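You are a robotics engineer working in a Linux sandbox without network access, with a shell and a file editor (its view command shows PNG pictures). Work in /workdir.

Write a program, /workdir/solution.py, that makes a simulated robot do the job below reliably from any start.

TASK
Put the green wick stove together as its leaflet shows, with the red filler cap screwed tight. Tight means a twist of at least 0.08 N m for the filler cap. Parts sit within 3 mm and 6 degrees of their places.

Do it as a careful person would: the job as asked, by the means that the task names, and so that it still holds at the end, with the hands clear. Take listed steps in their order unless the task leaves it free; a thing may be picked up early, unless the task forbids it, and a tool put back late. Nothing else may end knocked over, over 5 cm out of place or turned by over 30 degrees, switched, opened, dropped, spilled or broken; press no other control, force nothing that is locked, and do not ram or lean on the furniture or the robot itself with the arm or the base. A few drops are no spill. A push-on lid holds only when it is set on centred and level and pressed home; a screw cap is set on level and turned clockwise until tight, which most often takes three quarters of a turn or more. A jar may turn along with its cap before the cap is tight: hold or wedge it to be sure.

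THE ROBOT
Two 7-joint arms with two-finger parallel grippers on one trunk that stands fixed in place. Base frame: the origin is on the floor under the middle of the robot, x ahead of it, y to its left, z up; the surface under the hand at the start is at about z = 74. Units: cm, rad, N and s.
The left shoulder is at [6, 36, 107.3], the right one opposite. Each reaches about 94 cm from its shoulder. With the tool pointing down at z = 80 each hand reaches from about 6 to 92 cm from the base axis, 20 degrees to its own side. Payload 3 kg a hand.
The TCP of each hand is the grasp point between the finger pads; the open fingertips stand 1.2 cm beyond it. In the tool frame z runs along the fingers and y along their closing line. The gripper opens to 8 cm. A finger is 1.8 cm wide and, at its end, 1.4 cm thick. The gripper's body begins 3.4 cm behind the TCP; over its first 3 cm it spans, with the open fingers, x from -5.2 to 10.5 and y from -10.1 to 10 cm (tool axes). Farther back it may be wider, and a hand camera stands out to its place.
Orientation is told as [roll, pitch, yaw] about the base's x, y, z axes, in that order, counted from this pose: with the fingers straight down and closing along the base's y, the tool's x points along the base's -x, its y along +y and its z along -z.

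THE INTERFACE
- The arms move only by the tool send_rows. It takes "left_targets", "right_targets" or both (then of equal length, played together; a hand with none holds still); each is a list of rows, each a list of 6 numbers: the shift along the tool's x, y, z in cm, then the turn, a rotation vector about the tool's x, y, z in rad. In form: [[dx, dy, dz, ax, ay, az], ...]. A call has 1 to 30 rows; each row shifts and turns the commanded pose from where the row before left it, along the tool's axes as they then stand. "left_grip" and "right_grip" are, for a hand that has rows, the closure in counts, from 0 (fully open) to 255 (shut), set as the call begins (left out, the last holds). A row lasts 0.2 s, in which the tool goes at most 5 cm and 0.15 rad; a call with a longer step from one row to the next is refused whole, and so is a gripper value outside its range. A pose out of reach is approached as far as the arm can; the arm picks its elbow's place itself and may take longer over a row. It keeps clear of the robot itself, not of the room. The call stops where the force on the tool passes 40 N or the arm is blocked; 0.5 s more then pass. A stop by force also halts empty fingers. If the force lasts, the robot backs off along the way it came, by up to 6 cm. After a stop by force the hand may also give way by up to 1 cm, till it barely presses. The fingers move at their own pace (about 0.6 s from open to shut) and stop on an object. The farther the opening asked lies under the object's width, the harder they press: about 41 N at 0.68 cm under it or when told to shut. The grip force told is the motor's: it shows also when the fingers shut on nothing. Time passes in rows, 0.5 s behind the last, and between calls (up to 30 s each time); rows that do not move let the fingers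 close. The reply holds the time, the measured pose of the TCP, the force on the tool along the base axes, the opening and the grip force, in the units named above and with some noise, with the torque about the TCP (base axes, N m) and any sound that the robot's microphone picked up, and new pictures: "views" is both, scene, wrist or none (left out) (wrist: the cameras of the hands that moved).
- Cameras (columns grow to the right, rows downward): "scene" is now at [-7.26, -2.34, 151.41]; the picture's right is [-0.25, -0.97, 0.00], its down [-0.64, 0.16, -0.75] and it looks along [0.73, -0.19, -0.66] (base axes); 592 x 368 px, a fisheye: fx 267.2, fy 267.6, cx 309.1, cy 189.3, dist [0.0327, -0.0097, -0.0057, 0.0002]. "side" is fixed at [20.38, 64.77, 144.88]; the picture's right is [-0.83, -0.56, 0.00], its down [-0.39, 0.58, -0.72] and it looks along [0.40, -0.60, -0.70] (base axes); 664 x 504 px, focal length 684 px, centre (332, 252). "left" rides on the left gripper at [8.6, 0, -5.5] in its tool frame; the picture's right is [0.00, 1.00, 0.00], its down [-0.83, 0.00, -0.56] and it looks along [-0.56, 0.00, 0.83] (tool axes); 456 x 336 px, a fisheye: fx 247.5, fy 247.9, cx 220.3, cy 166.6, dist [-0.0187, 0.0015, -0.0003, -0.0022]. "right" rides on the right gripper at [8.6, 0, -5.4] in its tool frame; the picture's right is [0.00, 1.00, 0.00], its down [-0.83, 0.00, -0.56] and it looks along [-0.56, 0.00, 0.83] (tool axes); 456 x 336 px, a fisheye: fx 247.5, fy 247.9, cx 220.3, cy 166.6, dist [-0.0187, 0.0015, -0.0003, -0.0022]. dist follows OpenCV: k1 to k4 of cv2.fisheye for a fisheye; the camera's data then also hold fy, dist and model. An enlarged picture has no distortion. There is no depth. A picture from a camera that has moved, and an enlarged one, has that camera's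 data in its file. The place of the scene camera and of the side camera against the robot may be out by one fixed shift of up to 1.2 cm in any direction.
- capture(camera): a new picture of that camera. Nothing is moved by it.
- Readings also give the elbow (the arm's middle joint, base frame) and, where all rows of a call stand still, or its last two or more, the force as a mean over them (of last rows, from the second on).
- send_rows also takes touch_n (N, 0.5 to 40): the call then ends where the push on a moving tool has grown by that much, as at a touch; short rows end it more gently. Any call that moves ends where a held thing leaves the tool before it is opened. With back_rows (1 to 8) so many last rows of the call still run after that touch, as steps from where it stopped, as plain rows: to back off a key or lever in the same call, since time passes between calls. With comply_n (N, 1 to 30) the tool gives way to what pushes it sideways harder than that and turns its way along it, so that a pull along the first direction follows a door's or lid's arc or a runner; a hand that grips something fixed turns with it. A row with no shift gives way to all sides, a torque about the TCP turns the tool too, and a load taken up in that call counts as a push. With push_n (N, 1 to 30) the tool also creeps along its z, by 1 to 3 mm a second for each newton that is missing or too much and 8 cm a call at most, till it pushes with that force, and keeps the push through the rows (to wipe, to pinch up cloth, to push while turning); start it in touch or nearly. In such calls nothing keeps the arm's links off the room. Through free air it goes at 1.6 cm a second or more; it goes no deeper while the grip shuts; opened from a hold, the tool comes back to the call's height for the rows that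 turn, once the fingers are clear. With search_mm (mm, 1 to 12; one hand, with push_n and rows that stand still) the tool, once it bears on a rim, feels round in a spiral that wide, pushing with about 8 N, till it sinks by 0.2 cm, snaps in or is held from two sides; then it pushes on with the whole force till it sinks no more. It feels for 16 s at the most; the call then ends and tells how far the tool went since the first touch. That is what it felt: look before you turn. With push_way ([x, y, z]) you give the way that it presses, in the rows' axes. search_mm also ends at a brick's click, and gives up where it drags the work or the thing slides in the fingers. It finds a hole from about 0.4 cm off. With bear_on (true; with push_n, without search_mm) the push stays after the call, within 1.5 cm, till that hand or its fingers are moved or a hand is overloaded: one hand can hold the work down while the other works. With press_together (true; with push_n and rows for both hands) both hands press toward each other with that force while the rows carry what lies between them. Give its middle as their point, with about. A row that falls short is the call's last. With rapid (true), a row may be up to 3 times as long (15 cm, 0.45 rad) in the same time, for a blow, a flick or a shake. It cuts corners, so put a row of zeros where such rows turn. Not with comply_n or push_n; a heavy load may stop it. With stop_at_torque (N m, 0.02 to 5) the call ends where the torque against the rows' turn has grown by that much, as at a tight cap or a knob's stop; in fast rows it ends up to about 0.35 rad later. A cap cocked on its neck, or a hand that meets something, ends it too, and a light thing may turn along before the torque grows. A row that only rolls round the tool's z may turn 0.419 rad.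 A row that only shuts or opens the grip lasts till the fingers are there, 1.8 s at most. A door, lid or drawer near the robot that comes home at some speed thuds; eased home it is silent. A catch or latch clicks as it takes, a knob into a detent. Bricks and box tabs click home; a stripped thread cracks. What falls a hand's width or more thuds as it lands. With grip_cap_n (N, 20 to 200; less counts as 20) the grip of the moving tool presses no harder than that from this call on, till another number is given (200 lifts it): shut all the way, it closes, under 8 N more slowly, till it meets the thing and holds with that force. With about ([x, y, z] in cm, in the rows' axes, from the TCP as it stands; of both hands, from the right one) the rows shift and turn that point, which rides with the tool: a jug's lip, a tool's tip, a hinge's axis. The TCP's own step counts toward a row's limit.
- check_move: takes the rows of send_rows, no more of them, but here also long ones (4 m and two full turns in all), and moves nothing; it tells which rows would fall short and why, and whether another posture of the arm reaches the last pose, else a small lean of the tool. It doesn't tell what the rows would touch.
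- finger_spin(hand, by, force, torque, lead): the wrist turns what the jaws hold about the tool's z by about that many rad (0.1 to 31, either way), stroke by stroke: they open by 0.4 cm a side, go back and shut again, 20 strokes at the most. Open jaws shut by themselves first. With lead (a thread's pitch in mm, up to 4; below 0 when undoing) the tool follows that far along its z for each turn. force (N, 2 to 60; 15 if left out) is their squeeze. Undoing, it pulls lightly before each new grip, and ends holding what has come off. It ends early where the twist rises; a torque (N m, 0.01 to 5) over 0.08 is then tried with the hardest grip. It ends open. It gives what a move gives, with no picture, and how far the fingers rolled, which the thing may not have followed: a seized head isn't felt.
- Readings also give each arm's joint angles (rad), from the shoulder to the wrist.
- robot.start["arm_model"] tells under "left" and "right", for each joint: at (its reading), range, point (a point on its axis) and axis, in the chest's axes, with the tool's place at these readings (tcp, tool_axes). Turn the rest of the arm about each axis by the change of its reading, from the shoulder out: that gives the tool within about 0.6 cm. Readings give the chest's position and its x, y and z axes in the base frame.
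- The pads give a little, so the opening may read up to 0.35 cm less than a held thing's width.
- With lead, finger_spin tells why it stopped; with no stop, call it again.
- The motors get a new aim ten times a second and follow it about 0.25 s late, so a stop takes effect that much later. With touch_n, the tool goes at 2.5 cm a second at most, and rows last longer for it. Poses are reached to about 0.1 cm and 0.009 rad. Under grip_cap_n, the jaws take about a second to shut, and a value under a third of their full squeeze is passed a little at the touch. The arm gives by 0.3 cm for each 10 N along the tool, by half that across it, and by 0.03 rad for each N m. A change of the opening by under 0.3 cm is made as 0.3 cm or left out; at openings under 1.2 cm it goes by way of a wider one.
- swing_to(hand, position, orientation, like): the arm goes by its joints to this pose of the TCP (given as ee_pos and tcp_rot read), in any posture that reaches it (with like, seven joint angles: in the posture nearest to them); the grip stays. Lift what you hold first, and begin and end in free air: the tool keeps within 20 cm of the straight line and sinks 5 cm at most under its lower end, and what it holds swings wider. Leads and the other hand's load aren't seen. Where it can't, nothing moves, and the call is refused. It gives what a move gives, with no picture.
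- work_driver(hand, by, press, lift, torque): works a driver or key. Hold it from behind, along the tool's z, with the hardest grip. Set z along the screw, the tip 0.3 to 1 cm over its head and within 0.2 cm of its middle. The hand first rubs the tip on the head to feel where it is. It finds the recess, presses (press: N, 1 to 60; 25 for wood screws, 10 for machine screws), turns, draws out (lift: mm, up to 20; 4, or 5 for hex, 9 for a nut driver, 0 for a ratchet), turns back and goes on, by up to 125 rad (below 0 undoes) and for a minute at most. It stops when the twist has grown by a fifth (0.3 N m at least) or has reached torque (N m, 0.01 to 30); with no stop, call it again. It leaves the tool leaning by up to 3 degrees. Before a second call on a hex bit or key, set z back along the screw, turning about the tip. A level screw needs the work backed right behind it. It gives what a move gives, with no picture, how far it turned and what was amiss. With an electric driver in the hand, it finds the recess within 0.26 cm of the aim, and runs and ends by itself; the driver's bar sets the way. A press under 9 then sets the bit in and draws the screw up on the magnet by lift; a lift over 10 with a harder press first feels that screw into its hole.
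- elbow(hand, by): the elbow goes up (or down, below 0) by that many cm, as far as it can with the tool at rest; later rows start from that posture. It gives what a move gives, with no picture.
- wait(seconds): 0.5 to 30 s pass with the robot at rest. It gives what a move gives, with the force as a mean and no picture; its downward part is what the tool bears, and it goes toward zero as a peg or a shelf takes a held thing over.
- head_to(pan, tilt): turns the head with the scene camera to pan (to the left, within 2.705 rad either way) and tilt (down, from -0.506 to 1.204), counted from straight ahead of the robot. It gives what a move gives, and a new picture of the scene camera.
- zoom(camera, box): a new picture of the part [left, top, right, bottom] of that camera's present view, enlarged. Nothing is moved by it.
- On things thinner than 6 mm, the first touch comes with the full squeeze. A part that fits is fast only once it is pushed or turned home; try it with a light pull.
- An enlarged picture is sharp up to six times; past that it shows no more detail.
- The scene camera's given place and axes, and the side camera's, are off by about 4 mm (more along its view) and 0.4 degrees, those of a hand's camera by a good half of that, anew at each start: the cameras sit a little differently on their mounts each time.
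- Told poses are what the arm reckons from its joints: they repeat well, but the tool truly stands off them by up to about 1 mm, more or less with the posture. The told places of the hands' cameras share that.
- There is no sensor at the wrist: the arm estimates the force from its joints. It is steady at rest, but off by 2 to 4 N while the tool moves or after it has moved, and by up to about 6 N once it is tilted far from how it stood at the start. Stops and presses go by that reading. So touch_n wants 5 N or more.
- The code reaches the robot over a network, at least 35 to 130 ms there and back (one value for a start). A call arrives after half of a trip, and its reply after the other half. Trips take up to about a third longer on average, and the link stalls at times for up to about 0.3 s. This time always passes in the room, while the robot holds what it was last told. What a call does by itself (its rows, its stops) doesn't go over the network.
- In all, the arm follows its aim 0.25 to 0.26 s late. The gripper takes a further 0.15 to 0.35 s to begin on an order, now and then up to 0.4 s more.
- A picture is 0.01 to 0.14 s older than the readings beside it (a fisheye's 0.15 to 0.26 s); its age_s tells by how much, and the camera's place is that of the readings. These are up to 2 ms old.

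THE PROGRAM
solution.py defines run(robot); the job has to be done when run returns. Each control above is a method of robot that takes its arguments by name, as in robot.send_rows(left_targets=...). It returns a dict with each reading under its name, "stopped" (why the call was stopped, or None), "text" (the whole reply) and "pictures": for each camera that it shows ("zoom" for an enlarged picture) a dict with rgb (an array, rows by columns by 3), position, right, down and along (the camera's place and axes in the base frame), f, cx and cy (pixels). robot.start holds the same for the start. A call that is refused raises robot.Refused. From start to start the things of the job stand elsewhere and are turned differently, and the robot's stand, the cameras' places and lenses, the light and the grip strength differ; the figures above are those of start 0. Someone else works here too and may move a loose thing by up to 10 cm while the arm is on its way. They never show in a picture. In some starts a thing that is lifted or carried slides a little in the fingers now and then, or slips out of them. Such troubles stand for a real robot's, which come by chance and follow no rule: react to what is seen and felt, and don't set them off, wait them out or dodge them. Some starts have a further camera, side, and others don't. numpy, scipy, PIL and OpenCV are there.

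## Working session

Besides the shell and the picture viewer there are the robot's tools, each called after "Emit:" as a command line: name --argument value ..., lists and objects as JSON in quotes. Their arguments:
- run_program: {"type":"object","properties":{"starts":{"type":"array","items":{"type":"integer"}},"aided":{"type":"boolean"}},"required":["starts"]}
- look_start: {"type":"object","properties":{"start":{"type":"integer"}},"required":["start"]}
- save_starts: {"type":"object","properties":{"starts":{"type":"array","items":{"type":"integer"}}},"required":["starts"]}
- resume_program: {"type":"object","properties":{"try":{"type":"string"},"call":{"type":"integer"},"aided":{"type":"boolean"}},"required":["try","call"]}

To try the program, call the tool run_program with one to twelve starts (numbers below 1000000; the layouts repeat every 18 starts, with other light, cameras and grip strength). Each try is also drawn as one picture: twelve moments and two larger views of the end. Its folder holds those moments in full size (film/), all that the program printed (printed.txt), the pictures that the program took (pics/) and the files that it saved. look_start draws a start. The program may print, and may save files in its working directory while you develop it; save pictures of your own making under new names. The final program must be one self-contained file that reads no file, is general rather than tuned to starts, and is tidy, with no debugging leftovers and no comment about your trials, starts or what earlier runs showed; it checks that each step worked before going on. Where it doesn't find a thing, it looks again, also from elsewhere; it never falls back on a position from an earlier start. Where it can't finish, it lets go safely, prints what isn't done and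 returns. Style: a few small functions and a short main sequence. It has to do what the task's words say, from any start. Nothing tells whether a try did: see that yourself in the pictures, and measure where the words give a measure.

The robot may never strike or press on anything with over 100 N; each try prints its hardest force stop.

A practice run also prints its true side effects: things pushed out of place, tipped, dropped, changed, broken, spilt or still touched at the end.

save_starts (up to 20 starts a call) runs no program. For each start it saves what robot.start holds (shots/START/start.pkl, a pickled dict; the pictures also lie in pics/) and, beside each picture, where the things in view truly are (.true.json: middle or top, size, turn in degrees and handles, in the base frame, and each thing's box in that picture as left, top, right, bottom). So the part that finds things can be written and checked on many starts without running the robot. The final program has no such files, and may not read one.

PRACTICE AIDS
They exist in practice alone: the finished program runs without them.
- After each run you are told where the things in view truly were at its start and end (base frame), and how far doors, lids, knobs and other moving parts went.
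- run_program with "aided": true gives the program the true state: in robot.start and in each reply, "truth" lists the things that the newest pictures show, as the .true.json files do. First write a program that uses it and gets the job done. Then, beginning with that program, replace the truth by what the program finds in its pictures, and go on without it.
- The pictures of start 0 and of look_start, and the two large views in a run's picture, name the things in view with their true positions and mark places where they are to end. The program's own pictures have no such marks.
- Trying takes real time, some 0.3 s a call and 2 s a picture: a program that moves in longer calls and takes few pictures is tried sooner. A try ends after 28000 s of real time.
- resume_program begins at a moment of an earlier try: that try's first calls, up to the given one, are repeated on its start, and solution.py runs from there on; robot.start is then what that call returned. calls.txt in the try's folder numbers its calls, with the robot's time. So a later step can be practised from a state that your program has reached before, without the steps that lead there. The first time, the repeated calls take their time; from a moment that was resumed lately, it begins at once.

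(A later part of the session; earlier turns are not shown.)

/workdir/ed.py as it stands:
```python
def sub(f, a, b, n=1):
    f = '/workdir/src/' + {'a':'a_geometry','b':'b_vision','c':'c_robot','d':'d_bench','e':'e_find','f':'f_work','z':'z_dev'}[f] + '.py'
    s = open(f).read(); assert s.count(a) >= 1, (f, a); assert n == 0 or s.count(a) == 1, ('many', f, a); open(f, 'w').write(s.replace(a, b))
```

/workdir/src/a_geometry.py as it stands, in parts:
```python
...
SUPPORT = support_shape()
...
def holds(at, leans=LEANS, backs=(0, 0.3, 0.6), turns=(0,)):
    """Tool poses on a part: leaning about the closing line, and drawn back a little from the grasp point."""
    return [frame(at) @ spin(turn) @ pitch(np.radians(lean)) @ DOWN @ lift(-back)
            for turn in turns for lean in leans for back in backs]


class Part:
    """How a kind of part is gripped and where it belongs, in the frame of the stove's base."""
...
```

```bash
cd /workdir && cat src/a_geometry.py
```

```text
"""Assembles the wick stove in the order of its leaflet.

Every part is known by its shape. Its pose is found by fitting that shape to
the edges in enlarged pictures: on the table, in the hand and on the stove.
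Poses are 4 x 4 frames, lengths are in cm, and a part's origin is the middle
of its foot, with z toward its top.
"""
import functools

import cv2
import numpy as np
from numpy.linalg import inv, norm
from scipy.spatial import cKDTree
from scipy.spatial.transform import Rotation

TABLE = 74.0
BOARD_TOP = TABLE + 0.9
UP = np.array([0.0, 0.0, 1.0])
DOWN = np.diag([-1.0, 1.0, -1.0, 1.0])
THIRDS = np.radians([0, 120, 240])
DICE = np.random.default_rng(0)


class Trouble(Exception):
    """A step did not go as planned."""


# ---------------------------------------------------------------- frames

def frame(at=(0, 0, 0), turn=(0, 0, 0)):
    """The frame (or frames) at a place, turned by a rotation vector."""
    at, turn = np.broadcast_arrays(np.asarray(at, float), np.asarray(turn, float))
    pose = np.zeros(at.shape[:-1] + (4, 4))
    pose[..., :3, :3] = Rotation.from_rotvec(np.array(turn).reshape(-1, 3)).as_matrix().reshape(at.shape + (3,))
    pose[..., :3, 3] = at
    pose[..., 3, 3] = 1
    return pose


def spin(angle):
    return frame(turn=np.multiply.outer(angle, UP))


def pitch(angle):
    return frame(turn=np.multiply.outer(angle, [0, 1, 0]))


def lift(height):
    return frame(np.multiply.outer(height, UP))


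def apply(pose, points):
    return points @ pose[..., :3, :3].swapaxes(-1, -2) + pose[..., None, :3, 3]


def nudge(pose, change, pivot):
    """Shifts a pose and turns it about one of its own points, along the base axes."""
    middle = pose[..., :3, :3] @ pivot + pose[..., :3, 3]
    return frame(middle + change[..., :3], change[..., 3:6]) @ frame(-middle) @ pose


def turn_of(pose):
    return Rotation.from_matrix(pose[..., :3, :3]).as_rotvec()


def tilt_of(pose):
    return np.arccos(np.clip(pose[..., 2, 2], -1, 1))


def place_of(pose):
    return pose[..., :3, 3]


def respin(pose, like, turns):
    """Of the poses that look the same, the one that is turned most like another."""
    options = pose @ spin(turns)
    return options[np.einsum("nij,ij->n", options[:, :3, :3], like[:3, :3]).argmax()]


def unit(vectors):
    return vectors / (norm(vectors, axis=-1, keepdims=True) + 1e-9)


def around(angles, radius=1.0):
    return radius * np.stack([np.cos(angles), np.sin(angles), 0 * angles], -1)


def spaced(start, end, step):
    """Evenly spaced points between two, ends included."""
    return np.linspace(start, end, int(np.ceil(norm(np.subtract(end, start)) / step)) + 1)


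# ---------------------------------------------------------------- shapes

class Shape:
    """A body as the wires that show as edges, the solids that hide them, and a cloud of its surface."""

    def __init__(self, colour, step=0.25):
        self.colour, self.step = colour, step
        self.wires = np.zeros((0, 7))
        self.cloud = np.zeros((0, 3))
        self.cones, self.blocks = [], []

    def middle(self):
        return UP * self.cloud[:, 2].max() / 2

    def sample(self):
        return np.random.default_rng(0).permutation(self.cloud)[:40]

    def radius(self):
        return norm(self.cloud - self.middle, axis=1).max()

    def wire(self, points, tangents, thickness=0.0):
        """An edge; one with a thickness shows as its two flanks."""
        tangents = np.broadcast_to(unit(tangents), points.shape)
        for side in {thickness, -thickness}:
            self.wires = np.r_[self.wires, np.c_[points, tangents, np.full(len(points), side)]]
        return self

    def circle(self, radius, z, thickness=0.0, at=(0, 0, 0)):
        angles = np.linspace(0, 2 * np.pi, int(np.clip(6.3 * radius / self.step, 16, 90)), endpoint=False)
        return self.wire(around(angles, radius) + at + z * UP, around(angles + np.pi / 2), thickness)

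    def flanks(self, radius, low, high, at=(0, 0, 0), step=None):
        return self.wire(spaced(low * UP, high * UP, step or self.step) + at, UP, radius)

    def turned(self, *profile, at=(0, 0, 0)):
        """A surface of revolution through points (radius, z)."""
        for start, end in zip(profile, profile[1:]):
            self.cones.append((*at[:2], *start, *end))
            for radius, z in spaced(start, end, 2 * self.step):
                angles = np.linspace(0, 2 * np.pi, int(3.2 * radius / self.step) + 1, endpoint=False)
                self.cloud = np.r_[self.cloud, around(angles, radius) + at + z * UP]
        return self

    def block(self, low, high, pose=np.eye(4)):
        self.blocks.append((inv(pose), np.array(low, float), np.array(high, float)))
        sides = [spaced(a, b, 2 * self.step) for a, b in zip(low, high)]
        grid = np.stack(np.meshgrid(*sides), -1).reshape(-1, 3)
        outer = (grid == low) | (grid == high)
        self.cloud = np.r_[self.cloud, apply(pose, grid[outer.any(1)])]
        on_edge = outer.sum(1) == 2
        return self.wire(apply(pose, grid[on_edge]), ~outer[on_edge] @ pose[:3, :3].T)

    def outline(self, eye, stride=1):
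        """Points and directions of the edges as seen from an eye in the shape's own frame."""
        points, tangents, thickness = np.split(self.wires[::stride], [3, 6], axis=1)
        sight = eye - points
        sight = sight - (sight * tangents).sum(-1, keepdims=True) * tangents
        sine = np.clip(thickness / (norm(sight, axis=-1, keepdims=True) + 1e-9), -0.99, 0.99)
        sight = unit(sight)
        return points + thickness * (np.sqrt(1 - sine ** 2) * np.cross(tangents, sight) + sine * sight), tangents

    def hides(self, points, eye):
        """Which points lie behind the shape for an eye, all in the shape's own frame."""
        ray = unit(eye - points) + 1e-6
        start = points + 0.12 * ray
        hidden = np.zeros(start.shape[:-1], bool)
        slope = ray[..., 0] / ray[..., 2], ray[..., 1] / ray[..., 2]
        for x, y, r0, z0, r1, z1 in self.cones:
            u, v = (start[..., i] - c + (z0 - start[..., 2]) * slope[i] for i, c in enumerate((x, y)))
            du, dv, dr = (z1 - z0) * slope[0], (z1 - z0) * slope[1], r1 - r0
            a, b = du * du + dv * dv - dr * dr + 1e-12, u * du + v * dv - (r0 - 0.01) * dr
            square = b * b - a * (u * u + v * v - (r0 - 0.01) ** 2)
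            for sign in (1, -1):
                along = (sign * np.sqrt(np.abs(square)) - b) / a
                ahead = (z0 + along * (z1 - z0) - start[..., 2]) * ray[..., 2] > 0
                hidden |= (square > 0) & (along > 0) & (along < 1) & ahead
        for into, low, high in self.blocks:
            origin, way = apply(into, start), ray @ into[:3, :3].T
            a, b = (low + 0.01 - origin) / way, (high - 0.01 - origin) / way
            enter, leave = np.maximum(np.minimum(a, b).max(-1), 0), np.maximum(a, b).min(-1)
            hidden |= (enter < leave) & (leave < norm(eye - start, axis=-1))
        return hidden

    def gaps(self, poses, cloud):
        """The distance from each of the shape's blocks to the nearest point of a cloud, for each pose."""
        gaps = []
        for into, low, high in self.blocks:
            local = apply((frame(-(low + high) / 2) @ into @ inv(poses)).astype(np.float32), cloud.astype(np.float32))
            outside = np.maximum(np.abs(local) - ((high - low) / 2).astype(np.float32), 0)
            gaps.append(np.sqrt(np.einsum("...i,...i", outside, outside).min(-1, initial=400)))
        return np.stack(gaps, -1)


SOCKETS = around(THIRDS, 8.0)
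NECK = np.array([-7.4, 0, 0])


def base_shape():
    shape = Shape("green", 0.3).turned((9.55, 0), (9.55, 4.2), (8.9, 4.9), (2, 5), (2, 6.9), (3.4, 6.9), (3.4, 7.2),
                                       (1.1, 7.2), (1.1, 8.4), (0.8, 8.8), (0, 8.8))
    shape.circle(8.8, 4.33, 0.7).circle(3.4, 7.2).circle(0.8, 8.8)
    for at in SOCKETS:
        shape.turned((1.05, 5), (1.05, 7.2), (0.8, 7.2), (0.62, 7), at=at)
        shape.circle(1.05, 7.2, at=at).circle(0.62, 7, at=at).flanks(1.05, 5.6, 7, at=at)
    return shape.turned((0.95, 5), (0.95, 6.2), (0, 6.2), at=NECK).circle(0.73, 6.27, at=NECK)


def support_shape():
    shape = Shape("dark").turned((5.3, 0), (5.3, 0.6), (7.4, 0.6), (7.4, 0))
    for z in (0, 0.6):
        shape.circle(5.28, z).circle(7.43, z)
    for at, angle in zip(SOCKETS, THIRDS):
        shape.turned((0.45, 0), (0.45, 0.6), (1.2, 0.6), (1.2, 0), at=at)
        shape.circle(1.2, 0, at=at).circle(1.2, 0.6, at=at).circle(0.45, 0.6, at=at)
        shape.block((3.6, -0.3, 0.6), (7.2, 0.3, 2.4), spin(angle + np.pi))
    flat = shape.wires[:, :2]
    joints = (norm(flat, axis=1) < 7.44) & (norm(flat[:, None] - SOCKETS[:, :2], axis=-1).min(1) < 1.21)
    shape.wires = shape.wires[~joints]
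    return shape


def tube_shape(colour, radius, height):
    return Shape(colour).turned((radius, 0), (radius, height)).flanks(radius, 0.4, height - 0.4)


@functools.lru_cache(maxsize=None)
def hand_shape(opening):
    """The gripper at an opening, in the tool frame; the first four blocks are its fingers."""
    shape = Shape("dark", 50)
    for side in (np.eye(4), spin(np.pi)):
        shape.block((-0.9, opening / 2, -0.9), (0.9, opening / 2 + 1.5, 1.2), side)
        shape.block((-1.05, opening / 2, -3.4), (1.05, opening / 2 + 2.7, -0.9), side)
    shape.block((-2.2, -10.2, -4.6), (2.2, 10.2, -3.4)).block((-3.2, -10.2, -10.5), (3.2, 10.2, -4.6))
    shape.block((6, -2.2, -10.5), (10.7, 2.2, -3.4)).block((-5.2, -4, -11), (-3, 4, -5.5))
    return shape.block((-7, -7, -26), (7, 7, -10.5))


BASE = base_shape()
CAP = (Shape("red", 0.12).turned((1.44, 0), (1.44, 1.7), (0, 1.7))
       .circle(1.45, 0.03).circle(1.43, 1.68).flanks(1.45, 0.1, 1.6))
RING = (Shape("brass").turned((5.4, 0), (5.4, 1.1), (5.2, 1.1), (5.2, 0.4), (2.48, 0.4), (2.48, 1.0), (2.3, 1.3),
                              (2.1, 0.4), (1.57, 0.4), (1.57, 2.16), (1.39, 2.4), (1.16, 2.4), (1.16, 0))
        .circle(5.3, 1.0, 0.2).circle(2.48, 1.0).circle(1.57, 2.18).circle(1.16, 2.4))
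INNER = (Shape("holes").turned((1.9, 0), (1.9, 8.26), (0, 8.5)).flanks(1.9, 0.4, 7.8)
         .circle(1.9, 0.1, 0.1).circle(1.9, 8.1, 0.1).circle(1.95, 8.26))
OUTER = tube_shape("holes", 2.75, 9.2).circle(2.75, 0.14, 0.12).circle(2.75, 9.1, 0.12)
SHIELD = tube_shape("blue", 4.9, 10.4).circle(4.87, 0.1, 0.08).circle(4.85, 10.28, 0.13)
LEG = (Shape("rod", 0.12).turned((0.6, 0), (0.6, 14), (0.35, 14), (0.35, 14.7), (0.11, 15.2))
       .flanks(0.6, 0.2, 13.8, step=0.5).circle(0.6, 0).circle(0.6, 14).circle(0.1, 15.2)
       .flanks(0.34, 14.1, 14.7, step=0.06))
SUPPORT = support_shape()
RACK = np.array([(-10.4, -40.4, 0), (-5.9, -23, 2.8)])
BOARD = Shape("wood", 0.75).block((-12.25, -43, -0.9), (12.25, 43, 0)).block(*RACK)
LEAFLET = Shape("paper", 0.75).block((0, -21, 0), (0.1, 21, 28.2), frame((-9.65, 0, 0), (0, 0.35, 0)))


# ---------------------------------------------------------------- parts

ROUND = np.radians(np.arange(0, 360, 15))
LEANS = (0, 12, -12, 24, -24, 35, -35, 45, -45)
STEEP_LEANS = (60, -60, 72, -72, 90, -90, 112, -112, 135, -135)


def holds(at, leans=LEANS, backs=(0, 0.3, 0.6), turns=(0,)):
    """Tool poses on a part: leaning about the closing line, and drawn back a little from the grasp point."""
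    return [frame(at) @ spin(turn) @ pitch(np.radians(lean)) @ DOWN @ lift(-back)
            for turn in turns for lean in leans for back in backs]


class Part:
    """How a kind of part is gripped and where it belongs, in the frame of the stove's base."""

    def __init__(self, shape, width, grips, seats, stages, steepest=36, turns=ROUND):
        self.shape, self.width, self.turns = shape, width, turns
        self.seats = frame(np.reshape(seats, (-1, 3)))
        self.stages = stages
        self.steepest = np.radians(steepest)
        self.approach, self.release = min(width + 2.4, 8.0), width + 1.0
        grips = np.array(grips)
        self.grips = grips[hand_shape(self.approach).gaps(grips, shape.cloud).min(-1) > 0.15]
        self.leans = tilt_of(self.grips @ DOWN)
        off = place_of(self.grips) - place_of(grips[0])
        off_middle = np.abs(place_of(self.grips)[:, 2] - shape.middle[2]) / shape.radius
        self.weakness = norm(off[:, :2], axis=1) + np.where(self.leans < 0.8, np.maximum(off[:, 2], 0), off_middle)
        self.bounds = Shape(None, 50).block(shape.cloud.min(0), shape.cloud.max(0))


def side_holds(heights, backs):
    return [hold for height in heights for hold in holds(height * UP, STEEP_LEANS, backs)]


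def rod_holds(heights, leans):
    """Holds on a rod that lies on the ground: the fingers' lowest corner reaches 0.4 cm past its axis."""
    backs = 1.2 + (0.9 * np.abs(np.cos(np.radians(leans))) - 0.4) / np.abs(np.sin(np.radians(leans)))
    return [holds(height * UP, [lean], [back])[0] for height in heights for lean, back in zip(leans, backs)]


def tube_holds(height):
    by_top = holds((height - 2.0) * UP, backs=(0, 0.5)) + holds((height - 1.3) * UP, backs=(0, 0.6))
    return by_top + side_holds((1.0, height / 2, height - 1.0), (0, 0.7))


CAP_HOLDS = holds(1.5 * UP, LEANS + STEEP_LEANS[:4]) + side_holds((0.85,), (0.3, 0.6))
LEG_HOLDS = holds(12.4 * UP, backs=(0, 0.5)) + rod_holds((12,), (45, -45)) + rod_holds((1, 4, 7, 10, 13), STEEP_LEANS)
RIB_HOLDS = holds((-5.4, 0, 2.15), LEANS[:5], (0, 0.3), turns=(np.pi / 2, -np.pi / 2))
PARTS = {
    "filler cap": Part(CAP, 2.8, CAP_HOLDS, NECK + 5 * UP, (2.6,), 1),
    "burner ring": Part(RING, 3.1, holds(2.7 * UP, LEANS[:5]), 7.2 * UP, (3.0,)),
    "inner chimney": Part(INNER, 4.0, tube_holds(8.5), 7.6 * UP, (3.4,)),
    "outer chimney": Part(OUTER, 5.8, tube_holds(9.2), 7.6 * UP, (10.2, 2.0)),
    "heat shield": Part(SHIELD, 0.3, holds((0, 4.85, 10.5), turns=(0, np.pi)), 7.6 * UP, (11.0, 2.0)),
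    "pan support": Part(SUPPORT, 3.6, RIB_HOLDS, 19 * UP, (2.6,), turns=THIRDS),
}
LEGS = ("first leg", "second leg", "third leg")
PARTS.update(dict.fromkeys(LEGS, Part(LEG, 1.2, LEG_HOLDS, SOCKETS + 5 * UP, (3.8,), 46)))
RACK_HOLES = np.array([[-8.15, y, 0] for y in (-25.9, -31.7, -37.5)])
ORDER = ("filler cap", "burner ring", "inner chimney", "outer chimney", "heat shield", *LEGS, "pan support")
```

```bash
cd /workdir && cp -r src src_028 && python - <<'E'
from ed import sub
sub('a',"(7.2, 0.3, 2.4)","(7.35, 0.3, 2.4)")
sub('a',"holds((-5.4, 0, 2.15)","holds((-5.5, 0, 2.15)")
sub('a',"Part(SUPPORT, 3.6,","Part(SUPPORT, 3.8,")
E
./mk.sh; cat src/b_vision.py src/c_robot.py
```

```text
ok 0.3 {'filler cap': 59, 'burner ring': 15, 'inner chimney': 79, 'outer chimney': 68, 'heat shield': 54, 'pan support': 20, 'first leg': 65, 'second leg': 65, 'third leg': 65}


# ---------------------------------------------------------------- vision

def ramp(values, low, high):
    return np.clip((values - low) / (high - low), 0, 1)


def blur(image, width):
    return cv2.GaussianBlur(image, (0, 0), width)


class View:
    """An enlarged picture: its camera's pose, what may screen a thing in it, and the share of it that should show."""

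    def __init__(self, picture, pose, target, tint=(0, 0)):
        self.pose, self.f, self.tint = pose, picture["f"], tint
        self.centre = np.array([picture["cx"], picture["cy"]])
        self.image = blur(picture["rgb"].astype(np.float32), 0.8) + 12
        self.size = np.array(self.image.shape[1::-1])
        self.detail = self.scale(target)
        self.screens, self.share = [], 0.75
        self.maps = {}

    @property
    def eye(self):
        return self.pose[:3, 3]

    def project(self, points):
        local = (points - self.eye) @ self.pose[:3, :3]
        return self.f * local[..., :2] / np.maximum(local[..., 2:], 0.1) + self.centre

    def scale(self, point):
        """Pixels to a cm at a point."""
        return self.f / max((point - self.eye) @ self.pose[:3, 2], 1.0)

    def covers(self, pixels):
        return ((pixels > 2) & (pixels < self.size - 3)).all(-1)

    def read(self, image, pixels):
        column, row = np.moveaxis(np.clip(np.rint(pixels), 0, self.size - 1).astype(int), -1, 0)
        return image[row, column]

    def tones(self):
        """Red and blue against green, and brightness against the picture's own, as logarithms."""
        red, green, blue = np.moveaxis(np.log(blur(self.image, np.clip(0.05 * self.detail, 0.5, 2))), -1, 0)
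        return red - green - self.tint[0], blue - green - self.tint[1], green - np.median(green)

    def colour(self, name):
        """How much each pixel looks like a material."""
        warm, cool, light = self.tones()
        plain = ramp(np.abs(warm - 0.03) + np.abs(cool + 0.04), 0.3, 0.14)
        if name == "holes":
            dot = 0.08 * self.detail
            smooth = np.log(blur(self.image[..., 1], dot))
            xx, xy, yy = (cv2.Sobel(smooth, -1, 2 - k, k, scale=dot ** 2) for k in range(3))
            dots = ramp(np.sqrt(np.abs(xx * yy - xy * xy)), 0.015, 0.06)
            return ramp(blur(dots, 4 * dot), 0.1, 0.5) * ramp(cool, -0.6, -0.4)
        if name == "rod":
            wide, narrow = (cv2.morphologyEx(plain, cv2.MORPH_OPEN, np.ones((int(width * self.detail) | 1,) * 2))
                            for width in (2.5, 0.5))
            return np.maximum(0.3 * plain, narrow - wide)
        return {"red": ramp(warm, 0.5, 0.7), "green": ramp(-warm, 0.15, 0.3) * ramp(-cool, 0.08, 0.2),
                "brass": ramp(-cool, 0.55, 0.75),
                "blue": np.maximum(ramp(cool, 0.15, 0.35), 0.6 * ramp(cool, -0.1, 0.02) * ramp(-light, 0.4, 0.7)),
                "dark": plain * ramp(-light, 0.3, 0.55), "paper": plain * ramp(light, -0.1, 0.15),
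                "wood": ramp(warm, 0.03, 0.13) * ramp(-cool, 0.12, 0.24)}[name]

    def grain(self, width):
        """The direction of the edges near each pixel, as a vector at twice their normal's angle."""
        across, down = (cv2.Sobel(self.image, -1, *way, scale=0.125) / self.image for way in ((1, 0), (0, 1)))
        field = np.dstack([(across ** 2 - down ** 2).sum(-1), 2 * (across * down).sum(-1)])
        field /= (across ** 2 + down ** 2).sum(-1, keepdims=True) + 0.025 ** 2
        return blur(field, width) * (1 + 0.6 * width)

    def nearest_edge(self, pixels, normals, reach):
        """How far along each normal the nearest clear edge lies, in pixels, and how clear it is."""
        offsets = np.arange(-np.ceil(reach) - 2, np.ceil(reach) + 2.1, 0.5)
        probes = (pixels[:, None] + offsets[:, None] * normals[:, None]).astype(np.float32)
        aside = (normals[:, None, ::-1] * [0.75, -0.75]).astype(np.float32)
        one, two = (cv2.remap(self.image, probes + shift, None, cv2.INTER_LINEAR, borderMode=cv2.BORDER_REPLICATE)
                    for shift in (aside, -aside))
        step = norm((one + two)[:, 2:] - (one + two)[:, :-2], axis=-1) / 2
        contrast = np.maximum(step - norm(one - two, axis=-1)[:, 1:-1], 0) / one[:, 1:-1].mean(-1)
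        clear = np.tanh(contrast[:, 1:-1] / 0.04)
        before, here, after, offsets = step[:, :-2], step[:, 1:-1], step[:, 2:], offsets[2:-2]
        merit = (here > before) * (here >= after) * clear * np.exp(-(offsets / reach) ** 2)
        peak = np.arange(len(pixels)), merit.argmax(1)
        vertex = (before - after)[peak] / ((before - 2 * here + after)[peak] - 1e-9) / 4
        return offsets[peak[1]] + np.clip(vertex, -0.5, 0.5), clear[peak] * (merit[peak] > 0)

    def map(self, make, *args):
        if (make, args) not in self.maps:
            self.maps[make, args] = make(self, *args)
        return self.maps[make, args]


def edges(shape, pose, view, stride=1, screens=()):
    """The shape's edges in a view: points in its own frame, pixels, normals, and which of them show."""
    eye = apply(inv(pose), view.eye[None])
    points, tangents = shape.outline(eye, stride)
    world = apply(pose, points)
    pixels = view.project(world)
    along = unit(view.project(apply(pose, points + 0.01 * tangents)) - pixels)
    shown = ~shape.hides(points, eye)
    sight = spaced(view.eye, world.mean(0), 2.0) if screens else None
    for other, place in screens:
        if norm(sight - apply(place, other.middle[None]), axis=1).min() < other.radius + shape.radius:
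            shown &= ~other.hides(apply(inv(place), world), apply(inv(place), view.eye[None]))
    return points, pixels, along[..., ::-1] * [1, -1], shown


def filled(shape, poses, views):
    """How much of the shape's area has its colour, for each pose."""
    cloud = apply(poses, shape.sample)
    total = count = 0
    for view in views:
        pixels = view.project(cloud)
        inside = view.covers(pixels)
        total += (view.read(view.map(View.colour, shape.colour), pixels) * inside).sum(-1)
        count += inside.sum(-1)
    return total / np.maximum(count, 30)


def likeness(shape, poses, views, slack, screened=False):
    """How well the run of the edges agrees with each pose, to within a slack in cm."""
    total = count = 0
    stride = len(shape.wires) // 150 + 1
    for view in views:
        _, pixels, normals, shown = edges(shape, poses, view, stride, view.screens if screened else ())
        grain = view.read(view.map(View.grain, max(round(slack * view.detail), 1)), pixels)
        x, y = normals[..., 0], normals[..., 1]
        inside = shown & view.covers(pixels)
        total += (np.tanh(grain[..., 0] * (x * x - y * y) + grain[..., 1] * 2 * x * y) * inside).sum(-1)
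        count += inside.sum(-1)
    return total / np.maximum(count, 0.7 * shown.sum(-1) + 1)


def exposed(shape, pose, views):
    """The share of the shape's edges that other things leave open to view."""
    return np.mean([edges(shape, pose, view, 2, view.screens)[3].sum() / (edges(shape, pose, view, 2)[3].sum() + 1)
                    for view in views])


def refine(shape, views, place, doubt, reaches=(0.25, 0.18, 0.12, 0.08, 0.06, 0.05)):
    """Fits the unknowns of place(unknowns, view) to the edges; gives them and the share of edges that agree."""
    doubt = np.array(doubt, float)
    unknowns = np.zeros(len(doubt))
    for reach in reaches:
        slopes, misses, clearness, widths = [], [], [], []
        for view in views:
            poses = place(unknowns + 1e-4 * np.eye(len(doubt) + 1, len(doubt), -1), view)
            points, pixels, normals, shown = edges(shape, poses[0], view, 1, view.screens)
            shown &= view.covers(pixels)
            if shown.any():
                width = max(reach * view.scale(apply(poses[0], points[shown]).mean(0)), 1.5)
                miss, clear = view.nearest_edge(pixels[shown], normals[shown], width)
                moved = view.project(apply(poses[1:], points[shown])) - pixels[shown]
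                slopes.append((moved * normals[shown]).sum(-1).T / 1e-4)
                misses.append(miss), clearness.append(clear), widths.append(np.full(len(miss), width))
        if sum(map(len, misses)) < 20:
            return unknowns, 0.0
        slope, miss, clear, width = map(np.concatenate, (slopes, misses, clearness, widths))
        change = np.zeros(len(doubt))
        for tight in (1.0, 0.5, 0.35):
            weight = 0.3 * clear / (1 + ((miss - slope @ change) / (tight * width)) ** 2)
            change = np.linalg.solve(slope.T * weight @ slope + np.diag(doubt ** -2),
                                     slope.T @ (weight * miss) - unknowns / doubt ** 2)
        unknowns += change
    return unknowns, float(np.mean(clear * np.exp(-((miss - slope @ change) / width) ** 2)))


def settle(shape, views, pose, doubt):
    """Gives (merit, pose) for the pose near a given one that fits the edges best."""
    change, agreed = refine(shape, views, lambda unknowns, view: nudge(pose, unknowns, shape.middle), doubt)
    pose = nudge(pose, change, shape.middle)
    coloured = min(0.4 + 3 * filled(shape, pose, views), 1)
    in_sight = min(exposed(shape, pose, views) / views[-1].share, 1) ** 2
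    return coloured * in_sight * (agreed + likeness(shape, pose, views, 0.1, True)) / 2, pose


def merit_of(fit):
    return fit[0]


def distinct(shape, poses, scores, count):
    """The best poses that are not near copies of one another."""
    marks = apply(poses, shape.middle + np.outer([-4, 4], UP)).reshape(-1, 6)
    scores, chosen = scores.copy(), []
    while len(chosen) < count and scores.max(initial=-np.inf) > -np.inf:
        chosen.append(scores.argmax())
        scores[norm(marks - marks[chosen[-1]], axis=1) < 2.0] = -np.inf
    return poses[chosen]


def in_batches(function, items, size):
    return np.concatenate([function(items[k:k + size]) for k in range(0, len(items), size)])


def search(shape, views, poses, doubt, count=4):
    """Improves the likeliest of many guesses; gives (merit, pose) for the best."""
    def merit(poses, slack):
        return likeness(shape, poses, views, slack) + 0.5 * filled(shape, poses, views)

    poses = poses[np.argsort(-in_batches(lambda batch: filled(shape, batch, views), poses, 2000))[:2500]]
    poses = distinct(shape, poses, in_batches(lambda batch: merit(batch, 0.4), poses, 300), 3 * count)
    for slack in (0.4, 0.3, 0.2, 0.15, 0.1):
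        changes = DICE.normal(size=(len(poses), 60, 6)) * np.minimum(doubt, [1, 1, 1, 0.2, 0.2, 0.2]) * slack * 1.3
        changes[:, 0] = 0
        brood = nudge(poses[:, None], changes, shape.middle)
        scores = merit(brood, slack)
        poses = distinct(shape, brood[np.arange(len(poses)), scores.argmax(1)], scores.max(1), max(len(poses) - 2, count))
    fits = [settle(shape, views, pose, doubt) for pose in poses]
    return max(fits, key=merit_of)


def refit(shape, views, pose, guesses, doubt, slides=()):
    """Gives (merit, pose) for the fit at a believed pose, unless a guess or a slide along its axis is clearly better."""
    near = max(settle(shape, views, pose, doubt), search(shape, views, pose[None], np.multiply(doubt, 0.6), 1), key=merit_of)
    others = [settle(shape, views, pose @ lift(slide), doubt) for slide in slides]
    far = max([search(shape, views, guesses.reshape(-1, 4, 4), doubt, 3), *others], key=merit_of)
    apart = norm(apply(near[1], shape.sample) - apply(far[1], shape.sample), axis=1).max()
    return far if far[0] > near[0] + 0.08 * min(apart / 0.6, 1) else near


# ---------------------------------------------------------------- the robot

def camera_pose(picture):
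    pose = frame(picture["position"])
    pose[:3, :3] = Rotation.from_matrix(np.array([picture[axis] for axis in ("right", "down", "along")]).T).as_matrix()
    return pose


class Link:
    """The robot, with its newest readings."""

    def __init__(self, robot):
        self.robot, self.readings = robot, dict(robot.start)

    def call(self, control, **arguments):
        try:
            reply = getattr(self.robot, control)(**arguments)
        except self.robot.Refused as refusal:
            raise Trouble(f"{control} was refused: {refusal}") from refusal
        self.readings.update(reply)
        return reply


class Camera:
    """A fisheye camera, with what has been learnt of its mount and its colour cast."""

    def __init__(self, link, name):
        self.link, self.name = link, name
        self.lens = link.robot.start["pictures"][name]
        self.error, self.tint = np.eye(4), np.zeros(2)

    def enlarge(self, pose, points, margin):
        """A view of some points and a margin in cm about them, the camera being at a pose."""
        lens, local = self.lens, apply(inv(pose @ self.error), points)
        angle = np.arctan2(norm(local[:, :2], axis=1), local[:, 2])
        bent = angle * np.polyval([*lens["dist"][::-1], 1], np.minimum(angle, 1.2) ** 2)
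        pixels = lens["f"] * bent[:, None] * unit(local[:, :2]) + [lens["cx"], lens["cy"]]
        border = lens["f"] * margin / norm(local, axis=1, keepdims=True)
        size = lens["rgb"].shape[1::-1]
        low, high = np.clip((pixels - border).min(0), 0, size), np.clip((pixels + border).max(0), 0, size)
        if (high - low).min() < 12:
            raise Trouble("the place to look at is out of view")
        picture = self.link.call("zoom", camera=self.name, box=[*low.tolist(), *high.tolist()])["pictures"]["zoom"]
        return View(picture, camera_pose(picture) @ self.error, points.mean(0), self.tint)


class Arm:
    """One arm: what it can reach, and its moves."""

    def __init__(self, link, side):
        self.link, self.side = link, side
        self.sign = 1 if side == "left" else -1
        self.shoulder = np.array([6.0, 36.0 * self.sign, 107.3])
        self.rest = frame((36, 50 * self.sign, 112)) @ DOWN
        self.camera = Camera(link, side)
        self.mount = inv(self.pose) @ camera_pose(self.camera.lens)
        self.holding = self.held = self.source = None

    def reading(self, name):
        return self.link.readings[f"{self.side}_{name}"]

    @property
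    def pose(self):
        return frame(self.reading("ee_pos"), Rotation.from_euler("xyz", self.reading("tcp_rot")).as_rotvec()) @ DOWN

    @property
    def hand(self):
        return hand_shape(round(max(self.reading("opening"), 0.0), 1))

    @property
    def grips(self):
        """Whether the fingers press on something as wide as the part that they should hold."""
        width = PARTS[self.holding].width
        return self.reading("finger_force") > 4 and abs(self.reading("opening") - width) < max(0.5 * min(width, 1), 0.17)

    def wrist(self, poses):
        """Where the middle of the wrist stands for tool poses."""
        axis = poses[..., :3, 2]
        flange = place_of(poses) - 20.7 * axis
        outward = flange - self.shoulder
        return flange - 8.8 * unit(outward - (outward * axis).sum(-1, keepdims=True) * axis)

    def angles(self, poses):
        """The tool's lean, the wrist's turn from the middle of its range, and the heading that goes with that."""
        lean = unit(np.cross(poses[..., :3, 2], UP)) * tilt_of(poses @ DOWN)[..., None]
        level = frame(turn=-lean) @ poses @ DOWN
        outward = place_of(poses) - self.shoulder
        middle = np.arctan2(outward[..., 1], outward[..., 0]) - self.sign * np.pi / 4
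        wound = (np.arctan2(level[..., 1, 0], level[..., 0, 0]) - middle + np.pi) % (2 * np.pi) - np.pi
        return lean, wound, middle + wound

    def strain(self, poses, rise=0.0):
        """What tool poses cost the arm if it must also rise from them; infinite where it can't take them."""
        lean, wound, _ = self.angles(poses)
        lean = norm(lean, axis=-1)
        stretch = np.array([norm(self.wrist(lift(up) @ poses) - self.shoulder, axis=-1) for up in (0.0, rise)])
        cost = 1.5 * lean + 0.04 * wound ** 2 + 0.12 * np.maximum(stretch.max(0) - 66, 0)
        fits = (lean < 0.86) & (np.abs(wound) < 2.6) & (stretch.max(0) < 71) & (stretch.min(0) > 22)
        return np.where(fits, cost, np.inf)

    def path(self, start, end, step=4.0, turn=0.13):
        """Tool poses along the straight way between two, turning within the wrist's range."""
        lean, _, heading = self.angles(np.array([start, end]))
        swing = norm(lean[1] - lean[0]) + abs(heading[1] - heading[0])
        count = int(max(norm(place_of(end) - place_of(start)) / step, swing / turn)) + 2
        place, lean, heading = (np.linspace(*ends, count) for ends in ((place_of(start), place_of(end)), lean, heading))
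        return frame(place, lean) @ spin(heading) @ DOWN

    def rows(self, poses):
        steps = inv(poses[:-1]) @ poses[1:]
        return np.c_[place_of(steps), turn_of(steps)].tolist()

    def can_pass(self, poses):
        """Whether the robot reckons that the tool can go through these poses."""
        legs = [self.path(start, end, 200, 1.2)[1:] for start, end in zip([self.pose, *poses], poses)]
        reply = self.link.call("check_move", **{f"{self.side}_targets": self.rows(np.concatenate([[self.pose], *legs]))})
        return "fall short" not in reply["text"]

    def drive(self, target, step=4.0, **options):
        """Moves toward a pose; gives why the arm stopped early, if it did."""
        rows = self.rows(self.path(self.pose, target, step))
        for first in range(0, len(rows), 30):
            stopped = self.link.call("send_rows", **{f"{self.side}_targets": rows[first:first + 30]}, **options)["stopped"]
            if stopped:
                return stopped
        return None

    def move(self, target, step=4.0):
        stopped = self.drive(target, step)
        miss = inv(target) @ self.pose
        if stopped or norm(place_of(miss)) > 0.8 or norm(turn_of(miss)) > 0.06:
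            raise Trouble(f"the {self.side} hand did not get there: {stopped or 'out of reach'}")

    def feel(self, target, step=0.25):
        """Creeps toward a pose; tells whether it touched something on the way."""
        return bool(self.drive(target, step, touch_n=6))

    def tuck_elbow(self):
        """At rest, brings the elbow back over the shoulder, out of the head camera's way."""
        self.link.call("swing_to", hand=self.side, position=place_of(self.rest).tolist(), orientation=[0, 0, 0],
                       like=[-0.44 * self.sign, -0.72, 0, 2.6, 0, 1.26, -0.44 * self.sign])

    def grip(self, opening):
        counts = int(np.clip(round(255 * (1 - opening / 8)), 0, 255))
        self.link.call("send_rows", **{f"{self.side}_targets": [[0] * 6], f"{self.side}_grip": counts})
```

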